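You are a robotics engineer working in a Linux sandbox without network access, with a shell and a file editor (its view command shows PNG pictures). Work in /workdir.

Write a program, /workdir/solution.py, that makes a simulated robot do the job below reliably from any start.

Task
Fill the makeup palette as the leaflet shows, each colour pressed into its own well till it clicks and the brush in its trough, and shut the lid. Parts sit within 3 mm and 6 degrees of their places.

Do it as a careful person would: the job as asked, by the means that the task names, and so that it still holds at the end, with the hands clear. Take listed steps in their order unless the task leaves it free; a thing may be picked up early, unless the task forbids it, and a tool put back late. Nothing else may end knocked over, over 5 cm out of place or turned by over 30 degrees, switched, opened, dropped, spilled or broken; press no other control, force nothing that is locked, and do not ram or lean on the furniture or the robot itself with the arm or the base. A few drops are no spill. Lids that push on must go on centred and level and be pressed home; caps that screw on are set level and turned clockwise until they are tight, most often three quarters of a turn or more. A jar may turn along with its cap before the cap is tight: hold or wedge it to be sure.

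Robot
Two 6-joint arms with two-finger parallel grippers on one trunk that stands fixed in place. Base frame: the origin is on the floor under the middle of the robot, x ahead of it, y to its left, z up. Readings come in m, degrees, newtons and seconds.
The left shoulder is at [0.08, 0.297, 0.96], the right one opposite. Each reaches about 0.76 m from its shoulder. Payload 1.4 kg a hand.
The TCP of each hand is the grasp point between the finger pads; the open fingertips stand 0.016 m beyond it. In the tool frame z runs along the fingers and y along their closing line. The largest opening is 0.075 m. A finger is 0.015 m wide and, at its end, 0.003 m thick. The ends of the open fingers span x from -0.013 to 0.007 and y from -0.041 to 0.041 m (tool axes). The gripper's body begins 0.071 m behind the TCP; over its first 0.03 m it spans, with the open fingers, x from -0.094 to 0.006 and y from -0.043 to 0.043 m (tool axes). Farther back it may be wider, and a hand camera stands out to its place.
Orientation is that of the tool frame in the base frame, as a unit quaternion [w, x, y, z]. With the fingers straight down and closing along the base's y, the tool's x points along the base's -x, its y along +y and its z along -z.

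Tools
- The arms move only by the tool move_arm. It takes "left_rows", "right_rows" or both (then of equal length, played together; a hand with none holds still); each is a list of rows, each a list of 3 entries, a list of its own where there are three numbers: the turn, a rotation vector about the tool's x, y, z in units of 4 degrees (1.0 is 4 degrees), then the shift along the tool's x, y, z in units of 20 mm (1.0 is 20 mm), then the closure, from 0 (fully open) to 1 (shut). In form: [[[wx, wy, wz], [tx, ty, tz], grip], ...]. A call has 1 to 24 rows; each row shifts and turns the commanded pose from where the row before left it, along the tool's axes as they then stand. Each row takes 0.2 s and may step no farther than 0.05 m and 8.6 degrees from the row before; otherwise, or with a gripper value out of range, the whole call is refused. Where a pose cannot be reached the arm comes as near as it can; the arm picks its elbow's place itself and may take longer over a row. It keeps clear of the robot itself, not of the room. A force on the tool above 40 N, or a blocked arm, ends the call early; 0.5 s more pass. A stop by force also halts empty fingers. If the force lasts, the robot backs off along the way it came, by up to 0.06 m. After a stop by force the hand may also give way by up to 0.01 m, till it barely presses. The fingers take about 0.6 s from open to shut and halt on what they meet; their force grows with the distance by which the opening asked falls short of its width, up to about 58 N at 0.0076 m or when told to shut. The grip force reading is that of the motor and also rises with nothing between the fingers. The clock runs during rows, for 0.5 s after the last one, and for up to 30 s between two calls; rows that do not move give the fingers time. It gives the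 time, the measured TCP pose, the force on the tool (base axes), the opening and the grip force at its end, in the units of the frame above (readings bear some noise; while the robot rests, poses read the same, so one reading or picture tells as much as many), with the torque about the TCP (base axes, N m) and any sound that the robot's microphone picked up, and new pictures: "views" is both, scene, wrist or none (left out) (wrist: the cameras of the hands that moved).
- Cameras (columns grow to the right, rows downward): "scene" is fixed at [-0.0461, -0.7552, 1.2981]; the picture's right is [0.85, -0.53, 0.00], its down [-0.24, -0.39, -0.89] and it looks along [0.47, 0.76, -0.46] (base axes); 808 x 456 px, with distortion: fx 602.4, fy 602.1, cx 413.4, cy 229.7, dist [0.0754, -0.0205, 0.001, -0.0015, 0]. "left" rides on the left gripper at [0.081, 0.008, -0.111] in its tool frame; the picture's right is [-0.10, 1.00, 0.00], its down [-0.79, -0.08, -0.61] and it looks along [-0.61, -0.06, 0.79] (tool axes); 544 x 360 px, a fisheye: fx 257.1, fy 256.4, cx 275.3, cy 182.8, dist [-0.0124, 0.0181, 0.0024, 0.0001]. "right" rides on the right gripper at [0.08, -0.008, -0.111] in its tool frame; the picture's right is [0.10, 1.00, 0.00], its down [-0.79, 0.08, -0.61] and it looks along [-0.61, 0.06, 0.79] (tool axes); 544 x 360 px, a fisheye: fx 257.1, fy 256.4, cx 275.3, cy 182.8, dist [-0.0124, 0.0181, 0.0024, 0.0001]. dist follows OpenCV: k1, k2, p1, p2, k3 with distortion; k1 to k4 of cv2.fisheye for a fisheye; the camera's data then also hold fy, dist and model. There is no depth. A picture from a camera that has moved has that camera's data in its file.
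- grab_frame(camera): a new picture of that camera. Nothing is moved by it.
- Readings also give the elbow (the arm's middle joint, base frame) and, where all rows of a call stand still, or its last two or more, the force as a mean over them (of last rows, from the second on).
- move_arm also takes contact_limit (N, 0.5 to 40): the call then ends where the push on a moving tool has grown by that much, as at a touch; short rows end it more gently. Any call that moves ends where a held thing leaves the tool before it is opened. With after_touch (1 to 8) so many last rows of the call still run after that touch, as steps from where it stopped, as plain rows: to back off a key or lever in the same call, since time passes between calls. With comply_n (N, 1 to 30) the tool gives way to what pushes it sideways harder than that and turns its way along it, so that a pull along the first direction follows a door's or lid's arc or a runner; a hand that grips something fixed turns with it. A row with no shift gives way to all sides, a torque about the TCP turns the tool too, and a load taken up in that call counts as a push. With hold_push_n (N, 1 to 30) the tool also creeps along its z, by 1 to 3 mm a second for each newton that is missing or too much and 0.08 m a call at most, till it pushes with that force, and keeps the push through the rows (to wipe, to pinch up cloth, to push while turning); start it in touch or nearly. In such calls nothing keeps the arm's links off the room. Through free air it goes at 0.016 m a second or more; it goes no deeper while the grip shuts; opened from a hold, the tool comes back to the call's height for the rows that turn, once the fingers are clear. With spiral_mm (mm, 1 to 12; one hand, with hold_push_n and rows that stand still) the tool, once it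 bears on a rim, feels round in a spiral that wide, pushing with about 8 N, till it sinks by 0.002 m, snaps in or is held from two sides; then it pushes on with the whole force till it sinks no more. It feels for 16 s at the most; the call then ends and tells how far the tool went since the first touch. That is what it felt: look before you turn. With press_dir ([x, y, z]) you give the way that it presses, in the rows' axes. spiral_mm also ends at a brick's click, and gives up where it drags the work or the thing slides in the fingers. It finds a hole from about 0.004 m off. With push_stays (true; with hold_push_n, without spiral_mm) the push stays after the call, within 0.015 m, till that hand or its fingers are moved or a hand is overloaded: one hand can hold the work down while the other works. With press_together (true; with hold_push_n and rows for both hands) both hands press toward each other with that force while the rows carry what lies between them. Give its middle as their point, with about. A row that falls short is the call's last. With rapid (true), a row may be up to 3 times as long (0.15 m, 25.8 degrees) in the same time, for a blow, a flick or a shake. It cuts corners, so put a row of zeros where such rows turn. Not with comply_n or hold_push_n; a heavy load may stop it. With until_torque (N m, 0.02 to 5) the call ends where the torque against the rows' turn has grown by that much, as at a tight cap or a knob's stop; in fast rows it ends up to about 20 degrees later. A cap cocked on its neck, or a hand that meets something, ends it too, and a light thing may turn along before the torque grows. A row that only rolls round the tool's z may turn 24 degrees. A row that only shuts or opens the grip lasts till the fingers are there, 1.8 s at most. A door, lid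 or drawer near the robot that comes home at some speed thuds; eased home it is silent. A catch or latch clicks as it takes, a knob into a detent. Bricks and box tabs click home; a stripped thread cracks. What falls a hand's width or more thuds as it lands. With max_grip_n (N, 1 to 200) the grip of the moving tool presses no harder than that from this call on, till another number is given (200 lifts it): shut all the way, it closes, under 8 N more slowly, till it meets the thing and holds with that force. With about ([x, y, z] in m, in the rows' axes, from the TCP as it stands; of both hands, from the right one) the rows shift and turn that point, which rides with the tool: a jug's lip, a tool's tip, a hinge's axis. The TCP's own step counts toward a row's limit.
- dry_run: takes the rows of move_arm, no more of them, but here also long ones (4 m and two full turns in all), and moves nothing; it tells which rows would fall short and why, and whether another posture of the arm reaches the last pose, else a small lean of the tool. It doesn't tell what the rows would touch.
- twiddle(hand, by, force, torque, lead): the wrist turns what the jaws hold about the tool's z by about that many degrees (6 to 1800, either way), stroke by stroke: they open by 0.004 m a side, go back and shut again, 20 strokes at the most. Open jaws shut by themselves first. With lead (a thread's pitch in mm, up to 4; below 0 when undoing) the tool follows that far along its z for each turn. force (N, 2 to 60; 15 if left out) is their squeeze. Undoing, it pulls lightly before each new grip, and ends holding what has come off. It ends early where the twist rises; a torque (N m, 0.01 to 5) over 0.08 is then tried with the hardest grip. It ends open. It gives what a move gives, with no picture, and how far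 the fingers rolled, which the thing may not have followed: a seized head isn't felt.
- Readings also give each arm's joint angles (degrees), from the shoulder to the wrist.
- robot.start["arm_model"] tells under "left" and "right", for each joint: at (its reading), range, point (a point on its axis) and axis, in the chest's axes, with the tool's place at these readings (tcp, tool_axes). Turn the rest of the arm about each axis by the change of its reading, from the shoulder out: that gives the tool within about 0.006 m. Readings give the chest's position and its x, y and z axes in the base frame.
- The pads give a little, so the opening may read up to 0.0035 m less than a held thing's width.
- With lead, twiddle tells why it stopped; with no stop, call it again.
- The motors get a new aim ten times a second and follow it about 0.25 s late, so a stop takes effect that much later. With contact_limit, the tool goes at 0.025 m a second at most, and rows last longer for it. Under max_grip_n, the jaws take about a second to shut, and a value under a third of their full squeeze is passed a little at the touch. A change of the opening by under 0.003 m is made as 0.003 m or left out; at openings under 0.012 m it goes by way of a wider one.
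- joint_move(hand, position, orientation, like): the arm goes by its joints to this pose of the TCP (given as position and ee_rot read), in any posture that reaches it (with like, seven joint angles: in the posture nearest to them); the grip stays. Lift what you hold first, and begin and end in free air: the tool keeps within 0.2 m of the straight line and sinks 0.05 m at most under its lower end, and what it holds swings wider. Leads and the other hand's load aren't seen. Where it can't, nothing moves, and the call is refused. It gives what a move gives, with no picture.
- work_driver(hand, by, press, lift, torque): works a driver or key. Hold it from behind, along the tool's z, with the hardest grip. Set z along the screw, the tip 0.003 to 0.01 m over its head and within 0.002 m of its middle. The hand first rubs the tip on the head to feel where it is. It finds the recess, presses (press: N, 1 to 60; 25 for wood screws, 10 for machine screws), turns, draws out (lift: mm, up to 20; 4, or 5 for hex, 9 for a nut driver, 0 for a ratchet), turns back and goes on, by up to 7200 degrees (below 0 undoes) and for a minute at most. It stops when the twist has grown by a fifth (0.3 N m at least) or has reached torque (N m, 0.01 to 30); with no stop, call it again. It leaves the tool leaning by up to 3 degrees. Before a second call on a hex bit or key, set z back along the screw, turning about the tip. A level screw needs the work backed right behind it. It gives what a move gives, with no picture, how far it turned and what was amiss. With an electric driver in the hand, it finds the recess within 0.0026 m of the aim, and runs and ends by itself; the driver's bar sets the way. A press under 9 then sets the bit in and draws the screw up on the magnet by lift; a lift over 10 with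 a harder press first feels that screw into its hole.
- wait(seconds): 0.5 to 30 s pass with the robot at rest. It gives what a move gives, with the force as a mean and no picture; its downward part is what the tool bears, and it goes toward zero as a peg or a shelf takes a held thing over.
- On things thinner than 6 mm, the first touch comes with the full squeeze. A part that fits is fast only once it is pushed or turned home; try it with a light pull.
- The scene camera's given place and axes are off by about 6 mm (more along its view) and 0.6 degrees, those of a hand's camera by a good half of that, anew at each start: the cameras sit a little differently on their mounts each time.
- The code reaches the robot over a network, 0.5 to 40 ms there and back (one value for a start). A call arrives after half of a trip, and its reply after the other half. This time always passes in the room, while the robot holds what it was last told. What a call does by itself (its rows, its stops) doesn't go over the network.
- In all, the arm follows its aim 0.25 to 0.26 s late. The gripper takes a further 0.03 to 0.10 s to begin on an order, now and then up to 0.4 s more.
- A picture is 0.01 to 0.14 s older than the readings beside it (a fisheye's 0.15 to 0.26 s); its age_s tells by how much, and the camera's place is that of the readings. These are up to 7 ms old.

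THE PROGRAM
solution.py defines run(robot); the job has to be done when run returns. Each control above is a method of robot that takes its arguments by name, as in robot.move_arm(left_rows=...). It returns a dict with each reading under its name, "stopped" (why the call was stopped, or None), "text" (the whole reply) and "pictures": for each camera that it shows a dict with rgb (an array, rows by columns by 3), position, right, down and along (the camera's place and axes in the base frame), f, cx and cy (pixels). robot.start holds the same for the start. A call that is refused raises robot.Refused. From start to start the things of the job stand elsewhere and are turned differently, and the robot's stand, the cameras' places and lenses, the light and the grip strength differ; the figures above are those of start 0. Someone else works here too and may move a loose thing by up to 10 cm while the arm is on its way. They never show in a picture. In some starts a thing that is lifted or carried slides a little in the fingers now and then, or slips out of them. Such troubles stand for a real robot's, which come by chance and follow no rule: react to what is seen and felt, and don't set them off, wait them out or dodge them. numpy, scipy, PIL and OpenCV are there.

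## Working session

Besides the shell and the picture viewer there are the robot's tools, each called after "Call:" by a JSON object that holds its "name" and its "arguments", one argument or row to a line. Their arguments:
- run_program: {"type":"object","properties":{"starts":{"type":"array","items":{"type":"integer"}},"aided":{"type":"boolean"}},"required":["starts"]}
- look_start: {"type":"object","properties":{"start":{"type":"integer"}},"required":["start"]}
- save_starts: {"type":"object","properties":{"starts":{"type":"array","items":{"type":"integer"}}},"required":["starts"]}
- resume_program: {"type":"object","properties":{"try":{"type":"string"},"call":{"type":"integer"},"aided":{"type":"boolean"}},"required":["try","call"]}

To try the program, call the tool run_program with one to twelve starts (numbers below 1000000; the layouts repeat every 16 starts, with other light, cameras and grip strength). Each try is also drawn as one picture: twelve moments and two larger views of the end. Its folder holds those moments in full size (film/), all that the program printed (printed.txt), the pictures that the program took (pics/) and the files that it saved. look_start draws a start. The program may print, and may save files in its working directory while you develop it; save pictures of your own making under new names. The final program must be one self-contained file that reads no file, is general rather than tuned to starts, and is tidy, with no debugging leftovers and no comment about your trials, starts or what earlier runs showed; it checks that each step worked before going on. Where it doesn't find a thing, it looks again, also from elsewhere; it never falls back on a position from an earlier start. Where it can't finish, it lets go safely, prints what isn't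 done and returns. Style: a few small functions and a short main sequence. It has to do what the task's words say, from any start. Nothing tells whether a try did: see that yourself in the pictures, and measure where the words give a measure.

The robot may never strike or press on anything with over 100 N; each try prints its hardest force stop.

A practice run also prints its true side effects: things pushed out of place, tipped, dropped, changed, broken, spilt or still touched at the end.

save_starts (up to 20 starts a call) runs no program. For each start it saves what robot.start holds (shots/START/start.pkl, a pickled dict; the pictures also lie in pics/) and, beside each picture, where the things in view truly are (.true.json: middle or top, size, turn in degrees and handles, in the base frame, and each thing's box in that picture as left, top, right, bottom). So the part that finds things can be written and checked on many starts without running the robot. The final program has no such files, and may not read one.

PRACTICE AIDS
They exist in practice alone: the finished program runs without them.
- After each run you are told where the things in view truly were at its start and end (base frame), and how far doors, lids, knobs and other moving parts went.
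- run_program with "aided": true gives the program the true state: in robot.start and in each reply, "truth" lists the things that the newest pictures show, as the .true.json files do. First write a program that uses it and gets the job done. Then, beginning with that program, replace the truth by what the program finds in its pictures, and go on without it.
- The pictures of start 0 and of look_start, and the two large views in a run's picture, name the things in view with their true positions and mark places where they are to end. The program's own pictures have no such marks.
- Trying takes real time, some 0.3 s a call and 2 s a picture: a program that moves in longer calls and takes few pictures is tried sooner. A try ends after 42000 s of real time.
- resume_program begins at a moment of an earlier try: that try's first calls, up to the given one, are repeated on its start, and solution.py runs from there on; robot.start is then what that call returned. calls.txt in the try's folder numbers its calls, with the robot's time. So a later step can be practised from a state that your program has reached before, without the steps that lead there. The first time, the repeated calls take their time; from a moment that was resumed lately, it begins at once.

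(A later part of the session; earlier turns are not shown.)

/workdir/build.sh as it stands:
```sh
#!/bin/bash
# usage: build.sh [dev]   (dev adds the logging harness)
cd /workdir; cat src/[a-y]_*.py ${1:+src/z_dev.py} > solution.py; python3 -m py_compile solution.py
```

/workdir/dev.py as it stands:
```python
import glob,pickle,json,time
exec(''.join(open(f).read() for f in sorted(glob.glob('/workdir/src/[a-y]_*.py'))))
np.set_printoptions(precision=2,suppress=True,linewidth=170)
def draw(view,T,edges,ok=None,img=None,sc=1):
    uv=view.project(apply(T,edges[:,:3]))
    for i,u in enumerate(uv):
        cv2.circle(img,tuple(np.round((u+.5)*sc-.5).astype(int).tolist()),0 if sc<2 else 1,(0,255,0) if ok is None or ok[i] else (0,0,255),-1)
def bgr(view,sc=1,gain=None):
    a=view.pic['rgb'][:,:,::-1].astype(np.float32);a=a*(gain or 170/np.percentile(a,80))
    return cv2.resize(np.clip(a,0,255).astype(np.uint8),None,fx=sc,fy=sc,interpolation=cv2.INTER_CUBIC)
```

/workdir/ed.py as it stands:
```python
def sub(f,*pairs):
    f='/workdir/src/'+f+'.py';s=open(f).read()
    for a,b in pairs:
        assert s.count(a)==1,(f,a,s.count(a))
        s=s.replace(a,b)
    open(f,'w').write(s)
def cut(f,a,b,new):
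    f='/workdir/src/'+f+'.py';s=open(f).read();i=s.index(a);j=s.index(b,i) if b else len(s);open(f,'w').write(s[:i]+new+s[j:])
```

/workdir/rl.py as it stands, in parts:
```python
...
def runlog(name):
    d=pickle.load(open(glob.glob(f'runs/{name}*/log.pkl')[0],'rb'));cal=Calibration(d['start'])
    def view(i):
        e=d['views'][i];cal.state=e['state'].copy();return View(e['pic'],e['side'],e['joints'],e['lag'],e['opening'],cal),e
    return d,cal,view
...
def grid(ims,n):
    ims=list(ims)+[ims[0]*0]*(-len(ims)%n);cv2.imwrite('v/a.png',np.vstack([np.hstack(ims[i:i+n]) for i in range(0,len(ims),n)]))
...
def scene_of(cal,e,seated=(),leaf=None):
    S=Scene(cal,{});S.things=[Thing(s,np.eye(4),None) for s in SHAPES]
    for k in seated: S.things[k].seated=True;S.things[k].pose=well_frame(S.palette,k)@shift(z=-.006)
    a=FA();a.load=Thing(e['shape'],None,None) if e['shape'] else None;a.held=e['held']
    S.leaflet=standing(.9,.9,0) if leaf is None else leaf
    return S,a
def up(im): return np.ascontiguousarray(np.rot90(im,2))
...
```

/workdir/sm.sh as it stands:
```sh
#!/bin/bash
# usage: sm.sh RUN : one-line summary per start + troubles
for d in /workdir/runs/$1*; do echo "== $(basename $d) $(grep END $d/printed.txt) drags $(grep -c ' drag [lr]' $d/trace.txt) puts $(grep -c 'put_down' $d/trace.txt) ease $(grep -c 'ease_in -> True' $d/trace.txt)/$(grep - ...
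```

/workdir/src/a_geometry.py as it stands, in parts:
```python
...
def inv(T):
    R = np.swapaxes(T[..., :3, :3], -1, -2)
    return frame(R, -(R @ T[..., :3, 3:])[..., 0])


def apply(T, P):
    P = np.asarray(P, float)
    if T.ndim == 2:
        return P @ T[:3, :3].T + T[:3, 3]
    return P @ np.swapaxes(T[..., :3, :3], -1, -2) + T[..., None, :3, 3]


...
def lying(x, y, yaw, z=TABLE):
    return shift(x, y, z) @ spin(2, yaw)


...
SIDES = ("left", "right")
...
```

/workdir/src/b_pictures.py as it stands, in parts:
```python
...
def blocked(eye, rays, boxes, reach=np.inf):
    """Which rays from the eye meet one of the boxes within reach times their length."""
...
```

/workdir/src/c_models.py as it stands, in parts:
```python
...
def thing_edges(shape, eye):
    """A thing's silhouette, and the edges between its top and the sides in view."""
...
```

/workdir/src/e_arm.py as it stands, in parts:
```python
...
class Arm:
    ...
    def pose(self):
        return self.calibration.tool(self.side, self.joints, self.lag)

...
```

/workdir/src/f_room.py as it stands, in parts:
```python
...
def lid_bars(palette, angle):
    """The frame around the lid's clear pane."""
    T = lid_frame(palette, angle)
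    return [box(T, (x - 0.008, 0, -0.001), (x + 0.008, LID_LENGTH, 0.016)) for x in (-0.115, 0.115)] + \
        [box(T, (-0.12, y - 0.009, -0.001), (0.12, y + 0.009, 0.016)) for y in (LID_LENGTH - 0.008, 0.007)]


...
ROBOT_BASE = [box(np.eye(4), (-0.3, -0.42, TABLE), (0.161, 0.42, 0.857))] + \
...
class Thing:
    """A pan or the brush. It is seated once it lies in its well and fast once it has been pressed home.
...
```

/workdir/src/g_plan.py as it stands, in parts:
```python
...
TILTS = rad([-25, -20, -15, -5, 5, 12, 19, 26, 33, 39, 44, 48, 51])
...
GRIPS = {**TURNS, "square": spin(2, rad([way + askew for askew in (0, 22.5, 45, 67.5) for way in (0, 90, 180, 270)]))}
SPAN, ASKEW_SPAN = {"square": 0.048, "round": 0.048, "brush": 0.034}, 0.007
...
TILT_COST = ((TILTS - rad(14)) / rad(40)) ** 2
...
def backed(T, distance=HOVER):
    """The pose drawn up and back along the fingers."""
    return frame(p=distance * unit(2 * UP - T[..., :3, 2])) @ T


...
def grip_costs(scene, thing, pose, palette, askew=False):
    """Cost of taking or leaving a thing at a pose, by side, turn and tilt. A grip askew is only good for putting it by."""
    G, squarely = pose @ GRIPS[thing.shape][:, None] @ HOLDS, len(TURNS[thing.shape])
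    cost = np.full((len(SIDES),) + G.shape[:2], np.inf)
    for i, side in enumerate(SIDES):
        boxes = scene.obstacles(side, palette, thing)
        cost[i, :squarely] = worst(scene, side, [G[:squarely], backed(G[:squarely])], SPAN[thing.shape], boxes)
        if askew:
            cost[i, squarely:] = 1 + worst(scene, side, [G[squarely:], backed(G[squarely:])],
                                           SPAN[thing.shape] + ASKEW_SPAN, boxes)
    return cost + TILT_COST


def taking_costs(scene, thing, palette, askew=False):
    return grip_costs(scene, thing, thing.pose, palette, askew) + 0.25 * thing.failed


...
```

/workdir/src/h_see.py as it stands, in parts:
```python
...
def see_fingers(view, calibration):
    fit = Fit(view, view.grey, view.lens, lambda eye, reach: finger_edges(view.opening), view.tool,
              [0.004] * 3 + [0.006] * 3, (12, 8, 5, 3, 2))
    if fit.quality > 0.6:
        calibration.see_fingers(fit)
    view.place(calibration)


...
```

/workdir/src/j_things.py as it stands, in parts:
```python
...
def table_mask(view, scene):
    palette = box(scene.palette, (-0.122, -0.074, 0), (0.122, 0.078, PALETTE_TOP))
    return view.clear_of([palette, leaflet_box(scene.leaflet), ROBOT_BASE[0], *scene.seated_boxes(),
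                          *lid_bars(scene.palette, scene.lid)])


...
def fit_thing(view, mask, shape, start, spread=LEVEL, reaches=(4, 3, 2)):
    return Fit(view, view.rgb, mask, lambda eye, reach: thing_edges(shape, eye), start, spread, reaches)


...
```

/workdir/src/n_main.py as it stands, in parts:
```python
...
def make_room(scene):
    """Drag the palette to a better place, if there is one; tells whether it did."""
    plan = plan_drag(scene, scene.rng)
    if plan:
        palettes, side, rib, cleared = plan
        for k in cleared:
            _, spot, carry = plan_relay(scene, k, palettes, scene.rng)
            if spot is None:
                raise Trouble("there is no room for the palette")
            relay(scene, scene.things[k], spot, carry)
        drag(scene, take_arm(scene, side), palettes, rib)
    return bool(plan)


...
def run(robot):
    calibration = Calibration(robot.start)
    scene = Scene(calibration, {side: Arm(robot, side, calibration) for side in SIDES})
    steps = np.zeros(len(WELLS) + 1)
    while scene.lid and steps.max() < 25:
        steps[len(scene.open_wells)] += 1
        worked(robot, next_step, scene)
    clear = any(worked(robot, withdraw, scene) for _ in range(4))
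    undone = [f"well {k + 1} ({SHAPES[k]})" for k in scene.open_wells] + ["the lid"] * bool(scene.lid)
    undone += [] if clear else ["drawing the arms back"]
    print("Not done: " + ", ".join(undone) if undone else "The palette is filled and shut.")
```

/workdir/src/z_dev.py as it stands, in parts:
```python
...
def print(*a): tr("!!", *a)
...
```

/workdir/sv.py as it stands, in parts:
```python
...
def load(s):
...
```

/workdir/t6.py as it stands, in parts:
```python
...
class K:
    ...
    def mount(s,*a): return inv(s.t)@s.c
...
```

Call:
{"name": "run_program", "arguments": {
  "starts": [59,60,64,65,66,68],
  "aided": true
}}

```text
start 59: the program ran to its end; ended at 911 s after 643 calls; force stops 0; side effects: none; picture: runs/027_start59/film.png
truly, at the start (base frame, m): makeup palette middle [0.401, -0.153, 0.746], turned -87.0 degrees; palette brush middle [0.37, -0.388, 0.746], turned -106.0 degrees; eye shadow pan middle [0.344, 0.226, 0.746], turned -13.0 degrees; eye shadow pan middle [0.447, 0.032, 0.746], turned -73.0 degrees; eye shadow pan middle [0.427, 0.162, 0.746], turned -73.0 degrees; eye shadow pan middle [0.333, 0.004, 0.746], turned 166.0 degrees; eye shadow pan middle [0.367, 0.096, 0.746], turned -104.0 degrees; eye shadow pan middle [0.303, 0.137, 0.746], turned -33.0 degrees; eye shadow pan middle [0.272, -0.043, 0.746], turned -15.0 degrees; eye shadow pan middle [0.247, 0.123, 0.746], turned -42.0 degrees; blush pan middle [0.282, -0.295, 0.746], turned 7.0 degrees; blush pan middle [0.629, -0.179, 0.746], turned 12.0 degrees; blush pan middle [0.466, -0.376, 0.746], turned 21.0 degrees; blush pan middle [0.253, -0.235, 0.746], turned 8.0 degrees; palette lid middle [0.519, -0.148, 0.814], turned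 to 118.0 degrees (shut 0.0, open 118.0); palette leaflet middle [0.602, 0.094, 0.873], turned -91.0 degrees
truly, at the end (base frame, m): makeup palette middle [0.364, -0.153, 0.746], turned -58.0 degrees; palette brush middle [0.412, -0.235, 0.752], turned 31.0 degrees; eye shadow pan middle [0.354, -0.051, 0.753], turned 32.0 degrees; eye shadow pan middle [0.378, -0.091, 0.753], turned -59.0 degrees; eye shadow pan middle [0.402, -0.13, 0.753], turned -58.0 degrees; eye shadow pan middle [0.426, -0.169, 0.753], turned 122.0 degrees; eye shadow pan middle [0.316, -0.075, 0.753], turned 32.0 degrees; eye shadow pan middle [0.34, -0.114, 0.753], turned -58.0 degrees; eye shadow pan middle [0.365, -0.153, 0.753], turned -58.0 degrees; eye shadow pan middle [0.389, -0.192, 0.753], turned -148.0 degrees; blush pan middle [0.278, -0.098, 0.752], turned 122.0 degrees; blush pan middle [0.302, -0.137, 0.752], turned 49.0 degrees; blush pan middle [0.326, -0.177, 0.752], turned 53.0 degrees; blush pan middle [0.351, -0.216, 0.752], turned 110.0 degrees; door lever middle [0.089, 0.472, 1.021], turned to -0.0 degrees (shut 0.0, open 40.0); palette lid middle [0.363, -0.154, 0.762], turned to -0.0 degrees (shut 0.0, open 118.0)
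truly, parts that move: palette lid turns from 0 (shut) to 118 (open) degrees: 118 at the start, -0 to 118 on the way, -0 at the end; door lever turns from 0 (shut) to 40 (open) degrees: -0 at the start, -0 to -0 on the way, -0 at the end
END t 911.3 calls 643 empty [] lid 0

start 60: the program ran to its end; ended at 1316 s after 897 calls; force stops 0; side effects: none; picture: runs/027_start60/film.png
truly, at the start (base frame, m): makeup palette middle [0.474, -0.029, 0.746], turned -92.0 degrees; palette brush middle [0.614, -0.213, 0.746], turned -161.0 degrees; eye shadow pan middle [0.591, 0.081, 0.746], turned -28.0 degrees; eye shadow pan middle [0.557, 0.181, 0.746], turned -52.0 degrees; eye shadow pan middle [0.416, 0.226, 0.746], turned -21.0 degrees; eye shadow pan middle [0.345, 0.064, 0.746], turned -43.0 degrees; eye shadow pan middle [0.379, 0.168, 0.746], turned -148.0 degrees; eye shadow pan middle [0.478, 0.201, 0.746], turned 90.0 degrees; eye shadow pan middle [0.588, 0.274, 0.746], turned 163.0 degrees; eye shadow pan middle [0.44, 0.347, 0.746], turned -42.0 degrees; blush pan middle [0.663, -0.078, 0.746], turned 13.0 degrees; blush pan middle [0.593, -0.34, 0.746], turned 71.0 degrees; blush pan middle [0.485, -0.228, 0.746], turned -91.0 degrees; blush pan middle [0.365, -0.239, 0.746], turned 46.0 degrees; palette lid middle [0.593, -0.034, 0.814], turned to 118.0 degrees (shut 0.0, open 118.0); door lever middle [0.189, 0.572, 1.021], turned to -0.0 degrees (shut 0.0, open 40.0)
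truly, at the end (base frame, m): makeup palette middle [0.481, -0.005, 0.746], turned -56.0 degrees; palette brush middle [0.533, -0.084, 0.752], turned 34.0 degrees; eye shadow pan middle [0.466, 0.096, 0.753], turned 34.0 degrees; eye shadow pan middle [0.492, 0.058, 0.753], turned -146.0 degrees; eye shadow pan middle [0.518, 0.02, 0.753], turned 125.0 degrees; eye shadow pan middle [0.544, -0.018, 0.753], turned -56.0 degrees; eye shadow pan middle [0.43, 0.071, 0.753], turned -56.0 degrees; eye shadow pan middle [0.456, 0.033, 0.753], turned 125.0 degrees; eye shadow pan middle [0.482, -0.005, 0.753], turned -147.0 degrees; eye shadow pan middle [0.508, -0.043, 0.753], turned -56.0 degrees; blush pan middle [0.393, 0.046, 0.752], turned -4.0 degrees; blush pan middle [0.419, 0.008, 0.752], turned 104.0 degrees; blush pan middle [0.445, -0.03, 0.752], turned -83.0 degrees; blush pan middle [0.471, -0.068, 0.752], turned 72.0 degrees; door middle [-0.1, 0.572, 0.999], turned to 0.0 degrees (shut 0.0, open 100.0); palette lid middle [0.48, -0.006, 0.762], turned to -0.0 degrees (shut 0.0, open 118.0)
truly, parts that move: palette lid turns from 0 (shut) to 118 (open) degrees: 118 at the start, -0 to 118 on the way, -0 at the end; door lever turns from 0 (shut) to 40 (open) degrees: -0 at the start, -0 to -0 on the way, -0 at the end; door turns from 0 (shut) to 100 (open) degrees: 0 at the start, 0 to 0 on the way, 0 at the end
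END t 1315.9 calls 897 empty [] lid 0

start 64: the program ran to its end; ended at 831 s after 599 calls; force stops 0; side effects: none; picture: runs/027_start64/film.png
truly, at the start (base frame, m): makeup palette middle [0.466, 0.014, 0.746], turned -89.0 degrees; palette brush middle [0.523, -0.289, 0.746], turned -85.0 degrees; eye shadow pan middle [0.306, 0.136, 0.746], turned 91.0 degrees; eye shadow pan middle [0.356, -0.075, 0.746], turned -134.0 degrees; eye shadow pan middle [0.364, 0.197, 0.746], turned 163.0 degrees; eye shadow pan middle [0.454, 0.21, 0.746], turned 171.0 degrees; eye shadow pan middle [0.332, 0.384, 0.746], turned 87.0 degrees; eye shadow pan middle [0.447, 0.315, 0.746], turned 110.0 degrees; eye shadow pan middle [0.396, 0.249, 0.746], turned -3.0 degrees; eye shadow pan middle [0.478, 0.415, 0.746], turned 37.0 degrees; blush pan middle [0.401, -0.203, 0.746], turned -2.0 degrees; blush pan middle [0.349, 0.042, 0.746], turned -143.0 degrees; blush pan middle [0.394, -0.29, 0.746], turned -48.0 degrees; blush pan middle [0.569, -0.188, 0.746], turned -78.0 degrees; palette lid middle [0.585, 0.017, 0.814], turned to 118.0 degrees (shut 0.0, open 118.0); palette leaflet middle [0.66, 0.339, 0.873], turned -89.0 degrees
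truly, at the end (base frame, m): makeup palette middle [0.432, 0.009, 0.746], turned -59.0 degrees; palette brush middle [0.478, -0.072, 0.752], turned 31.0 degrees; eye shadow pan middle [0.423, 0.111, 0.753], turned -149.0 degrees; eye shadow pan middle [0.447, 0.072, 0.753], turned -59.0 degrees; eye shadow pan middle [0.47, 0.032, 0.753], turned -149.0 degrees; eye shadow pan middle [0.494, -0.007, 0.753], turned -149.0 degrees; eye shadow pan middle [0.385, 0.089, 0.753], turned 121.0 degrees; eye shadow pan middle [0.409, 0.049, 0.753], turned 121.0 degrees; eye shadow pan middle [0.433, 0.01, 0.753], turned 32.0 degrees; eye shadow pan middle [0.456, -0.03, 0.753], turned 31.0 degrees; blush pan middle [0.347, 0.066, 0.752], turned 25.0 degrees; blush pan middle [0.37, 0.026, 0.752], turned -114.0 degrees; blush pan middle [0.394, -0.013, 0.752], turned -23.0 degrees; blush pan middle [0.418, -0.053, 0.752], turned -41.0 degrees; door lever middle [0.139, 0.622, 1.021], turned to -0.0 degrees (shut 0.0, open 40.0); palette lid middle [0.431, 0.009, 0.762], turned to -0.0 degrees (shut 0.0, open 118.0)
truly, parts that move: palette lid turns from 0 (shut) to 118 (open) degrees: 118 at the start, -0 to 118 on the way, -0 at the end; door lever turns from 0 (shut) to 40 (open) degrees: -0 at the start, -0 to -0 on the way, -0 at the end
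END t 830.7 calls 599 empty [] lid 0

start 65: the program ran to its end; ended at 845 s after 487 calls; force stops 0; side effects: none; picture: runs/027_start65/film.png
truly, at the start (base frame, m): makeup palette middle [0.382, -0.094, 0.746], turned -82.0 degrees; palette brush middle [0.384, -0.295, 0.746], turned 83.0 degrees; eye shadow pan middle [0.188, 0.051, 0.746], turned -146.0 degrees; eye shadow pan middle [0.29, 0.209, 0.746], turned -13.0 degrees; eye shadow pan middle [0.437, 0.076, 0.746], turned -123.0 degrees; eye shadow pan middle [0.369, 0.214, 0.746], turned 131.0 degrees; eye shadow pan middle [0.421, 0.13, 0.746], turned 168.0 degrees; eye shadow pan middle [0.269, 0.102, 0.746], turned -109.0 degrees; eye shadow pan middle [0.259, 0.011, 0.746], turned 41.0 degrees; eye shadow pan middle [0.371, 0.297, 0.746], turned -142.0 degrees; blush pan middle [0.189, -0.195, 0.746], turned 90.0 degrees; blush pan middle [0.219, -0.403, 0.746], turned 53.0 degrees; blush pan middle [0.289, -0.275, 0.746], turned 38.0 degrees; blush pan middle [0.456, -0.366, 0.746], turned -174.0 degrees; palette lid middle [0.5, -0.078, 0.814], turned to 118.0 degrees (shut 0.0, open 118.0); palette leaflet middle [0.584, 0.255, 0.873], turned -90.0 degrees
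truly, at the end (base frame, m): makeup palette middle [0.379, -0.09, 0.746], turned -82.0 degrees; palette brush middle [0.384, -0.295, 0.746], turned 83.0 degrees; eye shadow pan middle [0.41, 0.007, 0.753], turned 98.0 degrees; eye shadow pan middle [0.416, -0.038, 0.753], turned -82.0 degrees; eye shadow pan middle [0.423, -0.084, 0.753], turned -82.0 degrees; eye shadow pan middle [0.43, -0.129, 0.753], turned 8.0 degrees; eye shadow pan middle [0.366, 0.001, 0.753], turned -81.0 degrees; eye shadow pan middle [0.373, -0.045, 0.753], turned 8.0 degrees; eye shadow pan middle [0.38, -0.09, 0.753], turned 98.0 degrees; eye shadow pan middle [0.386, -0.136, 0.753], turned 98.0 degrees; blush pan middle [0.189, -0.195, 0.746], turned 90.0 degrees; blush pan middle [0.219, -0.403, 0.746], turned 53.0 degrees; blush pan middle [0.289, -0.275, 0.746], turned 38.0 degrees; blush pan middle [0.456, -0.366, 0.746], turned -174.0 degrees; door lever middle [0.039, 0.522, 1.021], turned to -0.0 degrees (shut 0.0, open 40.0); palette leaflet middle [0.584, 0.255, 0.873], turned -90.0 degrees
truly, parts that move: palette lid turns from 0 (shut) to 118 (open) degrees: 118 at the start, 118 to 118 on the way, 118 at the end; door lever turns from 0 (shut) to 40 (open) degrees: -0 at the start, -0 to -0 on the way, -0 at the end
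END t 844.9 calls 487 empty [8, 9, 10, 11, 12] lid 2.059488517353309

start 66: the program ran to its end; ended at 985 s after 722 calls; force stops 0; side effects: none; picture: runs/027_start66/film.png
truly, at the start (base frame, m): makeup palette middle [0.489, -0.01, 0.746], turned -87.0 degrees; palette brush middle [0.517, -0.229, 0.746], turned 0.0 degrees; eye shadow pan middle [0.371, 0.145, 0.746], turned -110.0 degrees; eye shadow pan middle [0.448, 0.364, 0.746], turned 83.0 degrees; eye shadow pan middle [0.401, 0.275, 0.746], turned -14.0 degrees; eye shadow pan middle [0.31, 0.322, 0.746], turned -109.0 degrees; eye shadow pan middle [0.372, -0.087, 0.746], turned 104.0 degrees; eye shadow pan middle [0.346, 0.217, 0.746], turned 142.0 degrees; eye shadow pan middle [0.456, 0.212, 0.746], turned 163.0 degrees; eye shadow pan middle [0.296, 0.158, 0.746], turned -144.0 degrees; blush pan middle [0.384, -0.211, 0.746], turned 3.0 degrees; blush pan middle [0.427, -0.267, 0.746], turned -96.0 degrees; blush pan middle [0.312, -0.141, 0.746], turned 90.0 degrees; blush pan middle [0.376, 0.046, 0.746], turned 1.0 degrees; palette lid middle [0.608, -0.005, 0.814], turned to 118.0 degrees (shut 0.0, open 118.0); palette leaflet middle [0.644, 0.346, 0.873], turned -88.0 degrees
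truly, at the end (base frame, m): makeup palette middle [0.477, 0.005, 0.746], turned -106.0 degrees; palette brush middle [0.453, -0.086, 0.752], turned -16.0 degrees; eye shadow pan middle [0.545, 0.082, 0.753], turned -16.0 degrees; eye shadow pan middle [0.533, 0.037, 0.753], turned -15.0 degrees; eye shadow pan middle [0.52, -0.007, 0.753], turned -105.0 degrees; eye shadow pan middle [0.508, -0.051, 0.753], turned 165.0 degrees; eye shadow pan middle [0.503, 0.094, 0.753], turned 75.0 degrees; eye shadow pan middle [0.49, 0.049, 0.753], turned 75.0 degrees; eye shadow pan middle [0.478, 0.005, 0.753], turned 164.0 degrees; eye shadow pan middle [0.465, -0.039, 0.753], turned 74.0 degrees; blush pan middle [0.459, 0.106, 0.752], turned 60.0 degrees; blush pan middle [0.447, 0.061, 0.752], turned -48.0 degrees; blush pan middle [0.434, 0.017, 0.752], turned 29.0 degrees; blush pan middle [0.422, -0.027, 0.752], turned -9.0 degrees; palette leaflet middle [0.644, 0.346, 0.873], turned -88.0 degrees; palette lid middle [0.476, 0.005, 0.762], turned to -0.0 degrees (shut 0.0, open 118.0)
truly, parts that move: palette lid turns from 0 (shut) to 118 (open) degrees: 118 at the start, -0 to 118 on the way, -0 at the end; door lever turns from 0 (shut) to 40 (open) degrees: -0 at the start, -0 to -0 on the way, -0 at the end
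END t 985.5 calls 722 empty [] lid 0

start 68: the program ran to its end; ended at 845 s after 620 calls; force stops 0; side effects: none; picture: runs/027_start68/film.png
truly, at the start (base frame, m): makeup palette middle [0.375, -0.043, 0.746], turned -90.0 degrees; palette brush middle [0.52, -0.158, 0.746], turned 115.0 degrees; eye shadow pan middle [0.235, 0.01, 0.746], turned -170.0 degrees; eye shadow pan middle [0.268, -0.201, 0.746], turned -78.0 degrees; eye shadow pan middle [0.297, 0.209, 0.746], turned -54.0 degrees; eye shadow pan middle [0.246, 0.282, 0.746], turned 21.0 degrees; eye shadow pan middle [0.235, 0.109, 0.746], turned -165.0 degrees; eye shadow pan middle [0.399, 0.216, 0.746], turned 72.0 degrees; eye shadow pan middle [0.195, -0.074, 0.746], turned 78.0 degrees; eye shadow pan middle [0.223, 0.17, 0.746], turned -152.0 degrees; blush pan middle [0.373, -0.266, 0.746], turned -119.0 degrees; blush pan middle [0.526, -0.382, 0.746], turned 24.0 degrees; blush pan middle [0.278, -0.323, 0.746], turned -105.0 degrees; blush pan middle [0.354, -0.444, 0.746], turned -25.0 degrees; palette lid middle [0.494, -0.042, 0.814], turned to 118.0 degrees (shut 0.0, open 118.0); palette leaflet middle [0.584, 0.255, 0.873], turned -90.0 degrees
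truly, at the end (base frame, m): makeup palette middle [0.379, -0.012, 0.746], turned -60.0 degrees; palette brush middle [0.425, -0.095, 0.752], turned 30.0 degrees; eye shadow pan middle [0.371, 0.09, 0.753], turned -60.0 degrees; eye shadow pan middle [0.395, 0.05, 0.753], turned -150.0 degrees; eye shadow pan middle [0.418, 0.01, 0.753], turned 30.0 degrees; eye shadow pan middle [0.441, -0.029, 0.753], turned 120.0 degrees; eye shadow pan middle [0.333, 0.068, 0.753], turned -59.0 degrees; eye shadow pan middle [0.357, 0.028, 0.753], turned 30.0 degrees; eye shadow pan middle [0.38, -0.012, 0.753], turned -151.0 degrees; eye shadow pan middle [0.403, -0.052, 0.753], turned -149.0 degrees; blush pan middle [0.294, 0.045, 0.752], turned -104.0 degrees; blush pan middle [0.318, 0.005, 0.752], turned 102.0 degrees; blush pan middle [0.341, -0.035, 0.752], turned 59.0 degrees; blush pan middle [0.364, -0.074, 0.752], turned 21.0 degrees; door lever middle [0.039, 0.522, 1.021], turned to -0.0 degrees (shut 0.0, open 40.0); palette leaflet middle [0.584, 0.255, 0.873], turned -90.0 degrees
truly, parts that move: palette lid turns from 0 (shut) to 118 (open) degrees: 118 at the start, -0 to 118 on the way, -0 at the end; door lever turns from 0 (shut) to 40 (open) degrees: -0 at the start, -0 to -0 on the way, -0 at the end
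END t 845.0 calls 620 empty [] lid 0
```

```bash
cd /workdir; ./sm.sh 027 110 6; grep -n 'press_home 7' runs/027_start65/trace.txt; grep 'find_things ->' runs/027_start65/trace.txt; awk '/press_home 7/{f=1} f' runs/027_start65/trace.txt | head -70 | cut -c1-170
```

```text
== 027_start59 END t 911.3 calls 643 empty [] lid 0 drags 2 puts 1 ease 13/13
 473.6 340 !! Trouble: the grip has missed
 480.4 344 !! Trouble: the thing has moved
 674.0 470 !! Trouble: the fingers are at the wrong height
 911.3 643 !! The palette is filled and shut.
== 027_start60 END t 1315.9 calls 897 empty [] lid 0 drags 2 puts 8 ease 13/14
  71.2  35 !! Trouble: there is no room for the palette
  71.2  35 !! Trouble: there is no room for the palette
  71.2  35 !! Trouble: there is no room for the palette
 197.1  98 !! Trouble: the palette has moved
 252.4 127 !! Trouble: the thing has moved
 633.0 415 !! Trouble: the palette has moved
== 027_start64 END t 830.7 calls 599 empty [] lid 0 drags 1 puts 1 ease 13/13
 830.7 599 !! The palette is filled and shut.
== 027_start65 END t 844.9 calls 487 empty [8, 9, 10, 11, 12] lid 2.059488517353309 drags 0 puts 1 ease 8/8
  96.6  53 !! Trouble: the thing has moved
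 167.1 108 !! Trouble: the grip has missed
 169.8 111 !! Trouble: the thing has moved
 558.7 400 !! Trouble: the thing has moved
 568.2 406 !! Trouble: the thing has moved
 586.9 414 !! Trouble: the thing has moved
== 027_start66 END t 985.5 calls 722 empty [] lid 0 drags 1 puts 1 ease 14/17
 486.9 367 !! Trouble: a thing doesn't sit right in its well
 519.8 391 !! Trouble: the thing has moved
 985.5 722 !! The palette is filled and shut.
== 027_start68 END t 845.0 calls 620 empty [] lid 0 drags 1 puts 2 ease 13/13
 845.0 620 !! The palette is filled and shut.
308: 534.3 381 press_home 7
  56.3  28  find_things -> (0.183,0.050,33) (0.286,0.210,75) (0.434,0.073,57) (0.366,0.214,40) (0.418,0.129,78) (0.264,0.102,71) (0.254,0.010,40) (0.368,0.298,39) (0.182,-0.198,0) (0.210,-0.408,-0) (0.281,-0.279,-0) (0.448,-0.373,15) (0.376,-0.301,83) cpu 12
 534.3 381 press_home 7
 534.3 381  route -> left 2 [ 240.  300. 1000.] yaw 0 tilt 0
 539.3 383  route -> right 2 [ 380.5 -143.9  795.2] yaw -4 tilt -12
 543.6 386  settle -> [0.9 0.6 2.9]
 547.2 390  touch -> 7.00 err [-0.5  0.7 -2.4] F 4.80
 552.0 395  ** None snap
 553.3 396  press -> True max F 21.00
 554.6 397 fill 8 1.00 right -5.00
 554.6 397  pick_up 8 (0.182,-0.198,0) 0
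 555.8 398   route -> right 2 [ 185.6 -197.6  813. ] yaw 0 tilt 5
 558.7 400   look -> #42 right
 558.7 400   refit -> False
 558.7 400   notice -> []
 558.7 400 !! Trouble: the thing has moved
 558.7 400 look_at
 560.6 401  route -> right 2 [ 255.9 -209.6  877.1] yaw -15 tilt 14
 563.1 403  look -> #43 right
 563.1 403  check_palette -> True surprise 5.80 [ 7.  -3.7 -0.7]
 563.1 403 notice -> [8, 9]
 563.1 403 fill 8 1.23 right -5.00
 563.1 403  pick_up 8 (0.183,-0.198,0) 0
 565.9 404   route -> right 2 [ 187.1 -197.7  813. ] yaw 0 tilt 5
 568.2 406   look -> #44 right
 568.2 406   refit -> False
 568.2 406   notice -> []
 568.2 406 !! Trouble: the thing has moved
 568.2 406 look_at
 568.2 406  route -> right 2 [ 240. -300. 1000.] yaw 0 tilt 0
 572.7 408  route -> left 2 [ 235.2 -148.6  886.3] yaw -108 tilt -40
 577.6 410  look -> #45 left
 577.6 410  check_palette -> True surprise 9.11 [ 5.7 -4.8 -0.4]
 577.6 410 notice -> [8, 9, 10, 11, 12]
 577.6 410 fill 8 1.48 right -5.00
 577.6 410  route -> left 2 [ 240.  300. 1000.] yaw 0 tilt 0
 583.0 411  pick_up 8 (0.182,-0.203,0) 0
 583.8 412   route -> right 2 [ 186.2 -203.2  813. ] yaw 0 tilt 5
 586.9 414   look -> #46 right
 586.9 414   refit -> False
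 586.9 414   notice -> []
 586.9 414 !! Trouble: the thing has moved
 586.9 414 look_at
 586.9 414  route -> right 2 [ 240. -300. 1000.] yaw 0 tilt 0
 591.1 416  route -> left 2 [ 279.9 -142.4  890.4] yaw -123 tilt -34
 596.2 418  look -> #47 left
 596.2 418  check_palette -> True surprise 2.19 [ 5.7 -5.  -0.4]
 596.2 418 notice -> [8, 9, 10, 11, 12]
 596.2 418 fill 8 1.73 right -5.00
 596.2 418  route -> left 2 [ 240.  300. 1000.] yaw 0 tilt 0
 601.9 419  pick_up 8 (0.181,-0.202,0) 0
 602.6 420   route -> right 2 [ 185.2 -201.9  813. ] yaw 0 tilt 5
 605.8 422   look -> #48 right
 605.8 422   refit -> False
 605.8 422   notice -> []
 605.8 422 !! Trouble: the thing has moved
 605.8 422 look_at
 605.8 422  route -> right 2 [ 240. -300. 1000.] yaw 0 tilt 0
 609.9 424  route -> left 2 [213.9 -54.2 917.6] yaw -142 tilt -31
 615.6 426  look -> #49 left
 615.6 426  check_palette -> False surprise 14.23 [ 5.7 -5.1 -0.3]
 615.6 426 notice -> [8, 10]
 615.6 426 fill 8 1.99 right -5.00
 615.6 426  route -> left 2 [ 240.  300. 1000.] yaw 0 tilt 0
 621.9 427  pick_up 8 (0.181,-0.204,0) 0
 622.7 428   route -> right 2 [ 184.9 -204.4  813. ] yaw 0 tilt 5
 625.9 430   look -> #50 right
 625.9 430   refit -> False
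 625.9 430   notice -> []
 625.9 430 !! Trouble: the thing has moved
 625.9 430 look_at
 627.7 431  route -> right 3 [ 198.1 -228.2  900.1] yaw 97 tilt -10
```

```bash
cd /workdir && export OMP_NUM_THREADS=1 OPENBLAS_NUM_THREADS=1 && cat > t2.py <<'E'
from rl import *
d,cal,view=runlog('027_start65');ims=[]
for i in (42,43,46):
    v,e=view(i);S,a=scene_of(cal,e,range(8));see_fingers(v,cal);m=table_mask(v,S);im=bgr(v,1);im[~m]=(im[~m]*.6+[0,0,60]).astype(np.uint8)
    T=lying(.182,-.198,0);draw(v,T,thing_edges('round',apply(inv(T),v.eye)),img=im);ims.append(up(im))
    f=fit_thing(v,m,'round',T);print(f.quality,f.seen.mean())
grid(ims,3)
E
python t2.py;  awk '/press_home 7/{f=1} f' runs/027_start65/trace.txt | grep -E 'fill|pick_up|refit|!!|put_' | cut -c1-100 | sed -n 18,60p
```

```text
0.0 0.0
1.0 1.0
0.0 0.0
 621.9 427  pick_up 8 (0.181,-0.204,0) 0
 625.9 430   refit -> False
 625.9 430 !! Trouble: the thing has moved
 633.0 433 fill 8 2.23 right -5.00
 633.0 433  pick_up 8 (0.183,-0.198,0) 0
 642.2 436   refit -> False
 642.2 436 !! Trouble: the thing has moved
 669.4 441 pick_up 8 (0.182,-0.201,0) 0
 673.3 444  refit -> False
 673.3 444 !! Trouble: the thing has moved
 680.0 447 pick_up 8 (0.182,-0.198,0) 0
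 702.3 450  refit -> False
 702.3 450 !! Trouble: the thing has moved
 709.2 453 pick_up 8 (0.182,-0.199,0) 0
 730.5 456  refit -> False
 730.5 456 !! Trouble: the thing has moved
 752.4 461 pick_up 8 (0.183,-0.201,0) 0
 756.3 464  refit -> False
 756.3 464 !! Trouble: the thing has moved
 781.3 469 pick_up 8 (0.183,-0.203,0) 0
 785.2 472  refit -> False
 785.2 472 !! Trouble: the thing has moved
 789.5 475 pick_up 8 (0.183,-0.197,0) 0
 807.0 478  refit -> False
 807.0 478 !! Trouble: the thing has moved
 837.7 483 pick_up 8 (0.182,-0.203,0) 0
 841.6 486  refit -> False
 841.6 486 !! Trouble: the thing has moved
 844.9 487 !! Not done: well 9 (round), well 10 (round), well 11 (round), well 12 (round), well 13 (
```

View /workdir/v/a.png

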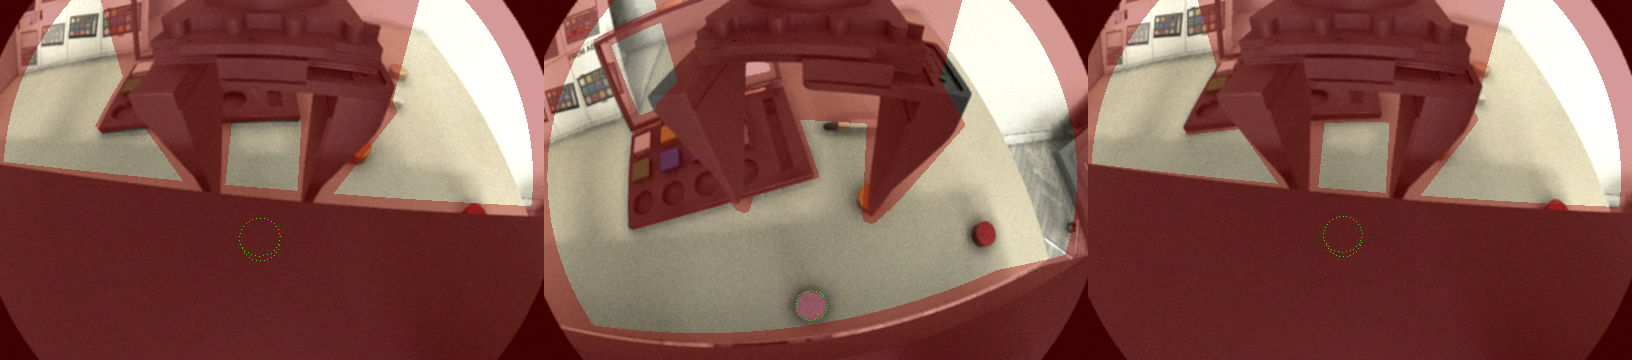

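```bash
cd /workdir && for s in 59 65; do grep -B12 -A8 'grip has missed' runs/027_start$s/trace.txt | cut -c1-150; echo; done; grep -B42 -A22 "doesn't sit right" runs/027_start66/trace.txt | grep -v route | cut -c1-190
```

```text
 455.4 327 fill 7 0.32 right 5.00
 455.4 327  pick_up 7 (0.262,0.120,49) 0
 456.5 328   route -> right 2 [261.  119.4 813.5] yaw 49 tilt -5
 460.3 330   look -> #36 right
 460.3 330   refit -> True
 460.3 330   notice -> [7]
 462.9 331   settle -> [-1.5 -0.3 -1.6]
 466.1 334   touch -> 4.00 err [0.5 1.6 2.9] F 4.80
 466.1 334   feel -> True 4.98
 466.8 335   look -> #37 right
 466.8 335   refit -> False
 468.6 337   settle -> [-0.5  3.3 -0.2]
 473.6 340 !! Trouble: the grip has missed
 475.1 341 fill 7 0.27 right 26.00
 475.1 341  pick_up 7 (0.263,0.126,48) 1
 476.1 342   route -> right 2 [271.3 118.4 815.9] yaw 138 tilt -26
 480.4 344   look -> #38 right
 480.4 344   refit -> False
 480.4 344   notice -> []
 480.4 344 !! Trouble: the thing has moved
 480.4 344 look_at

 144.9  94  route -> right 2 [ 240. -300. 1000.] yaw 0 tilt 0
 148.6  95  pick_up 1 (0.285,0.204,76) 2
 149.8  96   route -> left 2 [287.9 215.  813.9] yaw -104 tilt -26
 154.6  98   look -> #18 left
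 154.6  98   refit -> True
 154.6  98   notice -> [1, 3, 4, 5]
 157.6 100   settle -> [-1.4 -0.2  1.3]
 160.9 103   touch -> 4.00 err [-3.2  1.7 -0.4] F 10.50
 160.9 103   feel -> True 0.20
 161.6 104   look -> #19 left
 161.6 104   refit -> False
 162.6 105   settle -> [ 1.2 -1.1 -0.6]
 167.1 108 !! Trouble: the grip has missed
 167.1 108 fill 1 0.43 left 26.00
 167.1 108  pick_up 1 (0.290,0.206,77) 2
 168.1 109   route -> left 2 [292.4 216.7 813.6] yaw -103 tilt -26
 169.8 111   look -> #20 left
 169.8 111   refit -> False
 169.8 111   notice -> [1, 2, 3, 4, 5]
 169.8 111 !! Trouble: the thing has moved
 169.8 111 fill 1 0.18 right 26.00

 418.3 314   look -> #31 left
 418.3 314   refit -> True
 418.3 314   notice -> [6]
 420.8 315   settle -> [-0.5  2.8 -0.5]
 423.9 318   touch -> 4.00 err [-0.5 -2.7  0.4] F 4.60
 423.9 318   feel -> True 0.12
 424.7 319   look -> #32 left
 424.7 319   refit -> True
 427.4 322   settle -> [-0.9  1.8  0.4]
 430.2 324  pick_up -> 27.00 [-1.4  0.  12.2]
 430.2 324  set_in 6
 434.6 326   look -> #33 left
 434.6 326   check_load -> True x,y,z [ 0.4  0.5 11. ] tilt 0.90 err vs palette [-1.  -3.7  2.3] true tilt 0
 434.6 326   check_palette -> True surprise 1.64 [ 4.8 -2.4 -0.9]
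 439.5 330   touch -> 7.00 err [ 5.  -1.4  1.7] F 5.00
 440.5 331   ease_in (-1, 1)
 442.5 333    settle -> [0.5 2.  2.1]
 444.3 335    touch -> 1.00 err [-1.6 -1.6 -1.9] F 2.10
 448.0 337   ease_in -> True [-3.4 -0.5 -3.9  0.4  0.9 -0.1] F 1.80
 450.8 340 press_home 6
 455.8 344  settle -> [-2.2  2.  -1.1]
 458.7 347  touch -> 4.00 err [-0.3 -1.3  5.6] F 4.30
 467.8 356  press -> False max F 31.70
 468.9 357  look_at
 473.4 360   look -> #34 left
 473.4 360   check_palette -> True surprise 2.86 [ 4.7 -3.7 -0.8]
 473.4 360  lies_in_well -> False
 473.4 360  look_at
 482.7 364   look -> #35 right
 482.7 364   check_palette -> True surprise 7.76 [ 5.8 -5.7 -1. ]
 482.7 364  lies_in_well -> False
 482.7 364  look_at
 486.9 367   look -> #36 right
 486.9 367   check_palette -> True surprise 1.77 [ 5.9 -5.6 -1. ]
 486.9 367  lies_in_well -> False
 486.9 367 !! Trouble: a thing doesn't sit right in its well
 486.9 367 look_at
 490.8 370  look -> #37 right
 490.8 370  check_palette -> True surprise 0.76 [ 6.  -5.6 -1. ]
 490.8 370 notice -> [8, 9]
 490.8 370 notice_on_palette -> True (0.479,-0.015,0) {'name': 'eye shadow pan', 'centre': [0.485, -0.009, 0.755], 'size': [0.028, 0.028, 0.013], 'yaw': 95.0, 'tilt': 14, 'foot_top_z': [0.74
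 490.8 370 rescue 6
 496.9 373  look -> #38 right
 496.9 373  check_palette -> True surprise 2.11 [ 6.4 -6.1 -1. ]
 496.9 373  notice_on_palette -> True (0.478,-0.016,0) {'name': 'eye shadow pan', 'centre': [0.485, -0.009, 0.755], 'size': [0.028, 0.028, 0.013], 'yaw': 95.0, 'tilt': 14, 'foot_top_z': [0.7
 498.5 374  settle -> [ 2.2 -1.3 -0.6]
 501.4 377  touch -> 4.00 err [-1.3  1.4 -1.7] F 2.40
 504.4 379  put_down (0.340,-0.025,120)
 508.9 381   look -> #39 right
 508.9 381   check_load -> False x,y,z [0.  0.  5.3] tilt 0.53 err vs palette [-3.8 -1.6  6.7] true tilt 1
 512.6 384   touch -> 4.00 err [-0.7 -1.6  5.8] F 9.40
 516.9 388 fill 6 0.03 right 19.00
 516.9 388  pick_up 6 (0.340,-0.028,120) 0
 519.8 391   look -> #40 right
```

```bash
cd /workdir && export OMP_NUM_THREADS=1 OPENBLAS_NUM_THREADS=1 && grep -E 'fill|put_down|!!|drag|plan_relay|pick_up [0-9]' runs/027_start60/trace.txt | cut -c1-120 | head -40; cat t1.py | head -50; grep -n 'failed' src/*.py
```

```text
  71.2  35 plan_drag -> ('(0.476,-0.168,-42)', 'right', [10, 12]) cpu 25
  71.2  35 plan_relay -> inf
  71.2  35 !! Trouble: there is no room for the palette
  71.2  35 plan_drag -> ('(0.469,-0.170,-44)', 'right', [10, 12]) cpu 22
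  71.2  35 plan_relay -> inf
  71.2  35 !! Trouble: there is no room for the palette
  71.2  35 plan_drag -> ('(0.465,-0.168,-69)', 'right', [10, 12]) cpu 25
  71.2  35 plan_relay -> inf
  71.2  35 !! Trouble: there is no room for the palette
  71.2  35 plan_drag -> ('(0.474,-0.157,-141)', 'right', [10, 11]) cpu 16
  71.2  35 plan_relay -> 0.13
 104.4  36 pick_up 10 (0.494,-0.234,2) 0
 119.2  48 put_down (0.365,-0.025,0)
 129.4  56 plan_relay -> 1.71
 133.0  57 pick_up 11 (0.373,-0.242,-0) 13
 155.3  72 put_down (0.490,0.275,0)
 175.0  83 drag right (0.486,-0.035,-93) (0.474,-0.157,-141)
 197.1  98 !! Trouble: the palette has moved
 241.0 123 fill 0 1.02 left 39.00
 246.1 124  pick_up 0 (0.607,0.077,-1) 0
 252.4 127 !! Trouble: the thing has moved
 252.4 127 fill 0 1.29 left 39.00
 252.4 127  pick_up 0 (0.607,0.071,-26) 0
 333.6 191 plan_relay -> 0.29
 338.2 192 pick_up 1 (0.568,0.172,37) 0
 357.4 206 put_down (0.440,0.075,-30)
 368.5 215 fill 1 0.18 right 26.00
 371.7 216  pick_up 1 (0.440,0.073,-30) 1
 423.5 257 plan_relay -> 0.26
 427.8 258 pick_up 2 (0.430,0.224,68) 0
 442.7 269 put_down (0.415,0.100,-120)
 455.9 278 fill 2 0.18 right 26.00
 461.4 279  pick_up 2 (0.415,0.097,-120) 2
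 511.1 318 fill 3 0.18 right 26.00
 511.1 318  pick_up 3 (0.359,0.062,46) 0
 558.7 358 fill 4 0.30 right 26.00
 558.7 358  pick_up 4 (0.395,0.166,31) 0
 609.4 399 fill 5 0.53 left 33.00
 613.2 400  pick_up 5 (0.496,0.198,-2) 0
 633.0 415 !! Trouble: the palette has moved
from lay import *
import sys
class Cal:
    def __init__(s,P): s.P=P
    def palette(s): return s.P
    def joints(s,side,T): return inverse(side,T)
LEAF={3:(.64,.33),5:(.80,.3),6:(.72,.33),7:(.78,.2),8:(.72,.33),12:(.7,.35),14:(.76,.25)}
def world(n,rng):
    sq=[];ro=[];br=[];leaf=None
    for t in truth(n):
        if 'yaw' not in t: continue
        T=lying(*t['centre'][:2],rad(t['yaw']))
        if t['name']=='makeup palette': P=T
        elif 'leaflet' in t['name']: leaf=standing(*apply(T,(0,-.0965,0))[:2],heading(T))
        else: {'eye':sq,'blu':ro,'pal':br}[t['name'][:3]].append(T)
    S=Scene(Cal(P),{});S.leaflet=leaf if leaf is not None else standing(LEAF[n][0]-.09,LEAF[n][1],rad(-90))
    L=[sq[i] for i in rng.permutation(8)]+[ro[i] for i in rng.permutation(4)]+br
    S.things=[Thing(s,T,None) for s,T in zip(SHAPES,L)];S.map_ground();return S
def pp(P): return '(%.2f,%.2f,%.0f)'%(P[0,3],P[1,3],np.degrees(heading(P)))
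if __name__=='__main__':
  for n in map(int,sys.argv[1:]):
    rng=np.random.default_rng(n);S=world(n,rng);out=[];t0=time.time()
    for k,th in enumerate(S.things):
        for it in range(7):
            tk,st=grip_costs(S,th,th.pose,S.palette),setting_costs(S,k,S.palette);d=match(th.shape,tk,st)
            if it<4 and worth_dragging(S,k) and (pl:=plan_drag(S,rng)):
                for j in pl[3]:
                    r=plan_relay(S,j,pl[0],rng);out.append('c%d:%.1f'%(j,r[0]))
                    if r[1] is not None: S.things[j].pose=r[1]
                S.calibration.P=pl[0][-1];out.append('DRAG'+pl[1][0]+pp(S.palette));continue
            if d[0]>tk.min()+st.min()+.8:
                r=plan_relay(S,k,[S.palette],rng)
                if r[0]<d[0]: th.pose=r[1];out.append('r');continue
            out.append('%s%d:%.1f'%(d[1][0].upper(),np.degrees(TILTS[d[4]]).round(),d[0]));break
        else: out.append('STUCK')
        th.seated=True
    c=plan_closing(S,S.palette)
    print(n,*out,'lid %.1f'%c[0],'%.0fs'%(time.time()-t0),flush=True)
src/f_room.py:88:        self.failed = np.zeros((len(SIDES), len(GRIPS[shape]), 1))
src/g_plan.py:87:    return grip_costs(scene, thing, thing.pose, palette, askew) + 0.25 * thing.failed
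src/g_plan.py:165:            for side in SIDES] + TILT_COST + 0.5 * thing.failed + crowded[:, None]
src/g_plan.py:170:    thing.failed[side, way] += 1
src/m_handle.py:46:    arm.load, arm.held, thing.failed, thing.lost = thing, squared(thing.shape, held), 0 * thing.failed, False
src/m_handle.py:52:    thing.failed[SIDES.index(arm.side), way] += 1
```

```bash
cd /workdir && export OMP_NUM_THREADS=1 OPENBLAS_NUM_THREADS=1 && cat > /tmp/e.py <<'E'
from ed import *
sub('f_room',('len(GRIPS[shape]), 1))','len(GRIPS[shape]), len(TILTS)))'))
sub('g_plan',('''def taking_costs(scene, thing, palette, askew=False):
    return grip_costs(scene, thing, thing.pose, palette, askew) + 0.25 * thing.failed
''','''def taking_costs(scene, thing, palette, askew=False):
    return grip_costs(scene, thing, thing.pose, palette, askew) + 0.15 * thing.failed
'''),
('''                                           SPAN[thing.shape] + ASKEW_SPAN, boxes)
    return cost + TILT_COST
''','''                                           SPAN[thing.shape] + ASKEW_SPAN, boxes)
        eyes = (backed(G) @ scene.calibration.mount(side))[..., :3, 3]
        cost[i] += 2 * blocked(eyes, pose[:3, 3] - eyes, [ROBOT_BASE[0], *lid_bars(palette, scene.lid)], 1)
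    return cost + TILT_COST
'''),
('''    """Cost of taking or leaving a thing at a pose, by side, turn and tilt. A grip askew is only good for putting it by."""''',
'''    """Cost of taking or leaving a thing at a pose, by side, turn and tilt; high where the hand's camera can't see it.

    A grip askew is only good for putting the thing by."""'''))
sub('m_handle',('''    thing.failed[SIDES.index(arm.side), way] += 1
''','''    thing.failed[SIDES.index(arm.side), way] += 1 + (np.abs(TILTS - TILTS[tilt]) < 0.13)
'''))
sub('n_main',('''            if spot is None:
''','''            if spot is None:
                scene.things[k].failed += 10
'''),('steps.max() < 25','steps.max() < 40'))
E
PYTHONPATH=. python /tmp/e.py; python lint.py; ./build.sh dev; cat > t2.py <<'E'
from rl import *
from t8 import *
S,V,T,out=pickle.load(open('/tmp/sv_023_start33.pkl','rb'))
for x,y in ((.182,-.198),(.175,-.198),(.183,.05),(.19,-.074)):
    th=Thing('round',lying(x,y,0),None);c=grip_costs(S,th,th.pose,S.palette)
    print(x,y,[(SIDES[i][0],w,round(np.degrees(TILTS[t])),round(c[i,w,t],2)) for i,w,t in zip(*np.nonzero(np.isfinite(c)))])
E
python t2.py
```

```text
unused: {'well_rim', 'hold'}
unused attrs: {'edges'}
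long lines: [] lines 2119
0.182 -0.198 [('r', np.int64(0), -25, np.float64(1.31)), ('r', np.int64(0), -20, np.float64(1.08)), ('r', np.int64(0), -15, np.float64(2.88))]
0.175 -0.198 []
0.183 0.05 [('l', np.int64(0), -25, np.float64(1.38)), ('l', np.int64(0), -20, np.float64(1.15)), ('l', np.int64(0), -15, np.float64(0.95)), ('r', np.int64(0), -25, np.float64(1.33)), ('r', np.int64(0), -20, np.float64(1.08)), ('r', np.int64(0), -15, np.float64(2.89))]
0.19 -0.074 [('l', np.int64(0), -25, np.float64(1.33)), ('l', np.int64(0), -20, np.float64(0.86)), ('l', np.int64(0), -15, np.float64(0.76)), ('l', np.int64(1), -25, np.float64(1.44)), ('l', np.int64(1), -20, np.float64(1.22)), ('l', np.int64(1), -15, np.float64(1.04)), ('l', np.int64(15), -20, np.float64(1.5)), ('l', np.int64(15), -15, np.float64(1.02)), ('r', np.int64(0), -25, np.float64(1.33)), ('r', np.int64(0), -20, np.float64(0.84)), ('r', np.int64(0), -15, np.float64(0.76)), ('r', np.int64(1), -25, np.float64(1.38)), ('r', np.int64(1), -20, np.float64(1.15)), ('r', np.int64(1), -15, np.float64(0.96)), ('r', np.int64(15), -25, np.float64(1.4)), ('r', np.int64(15), -20, np.float64(1.18)), ('r', np.int64(15), -15, np.float64(1.01))]
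```

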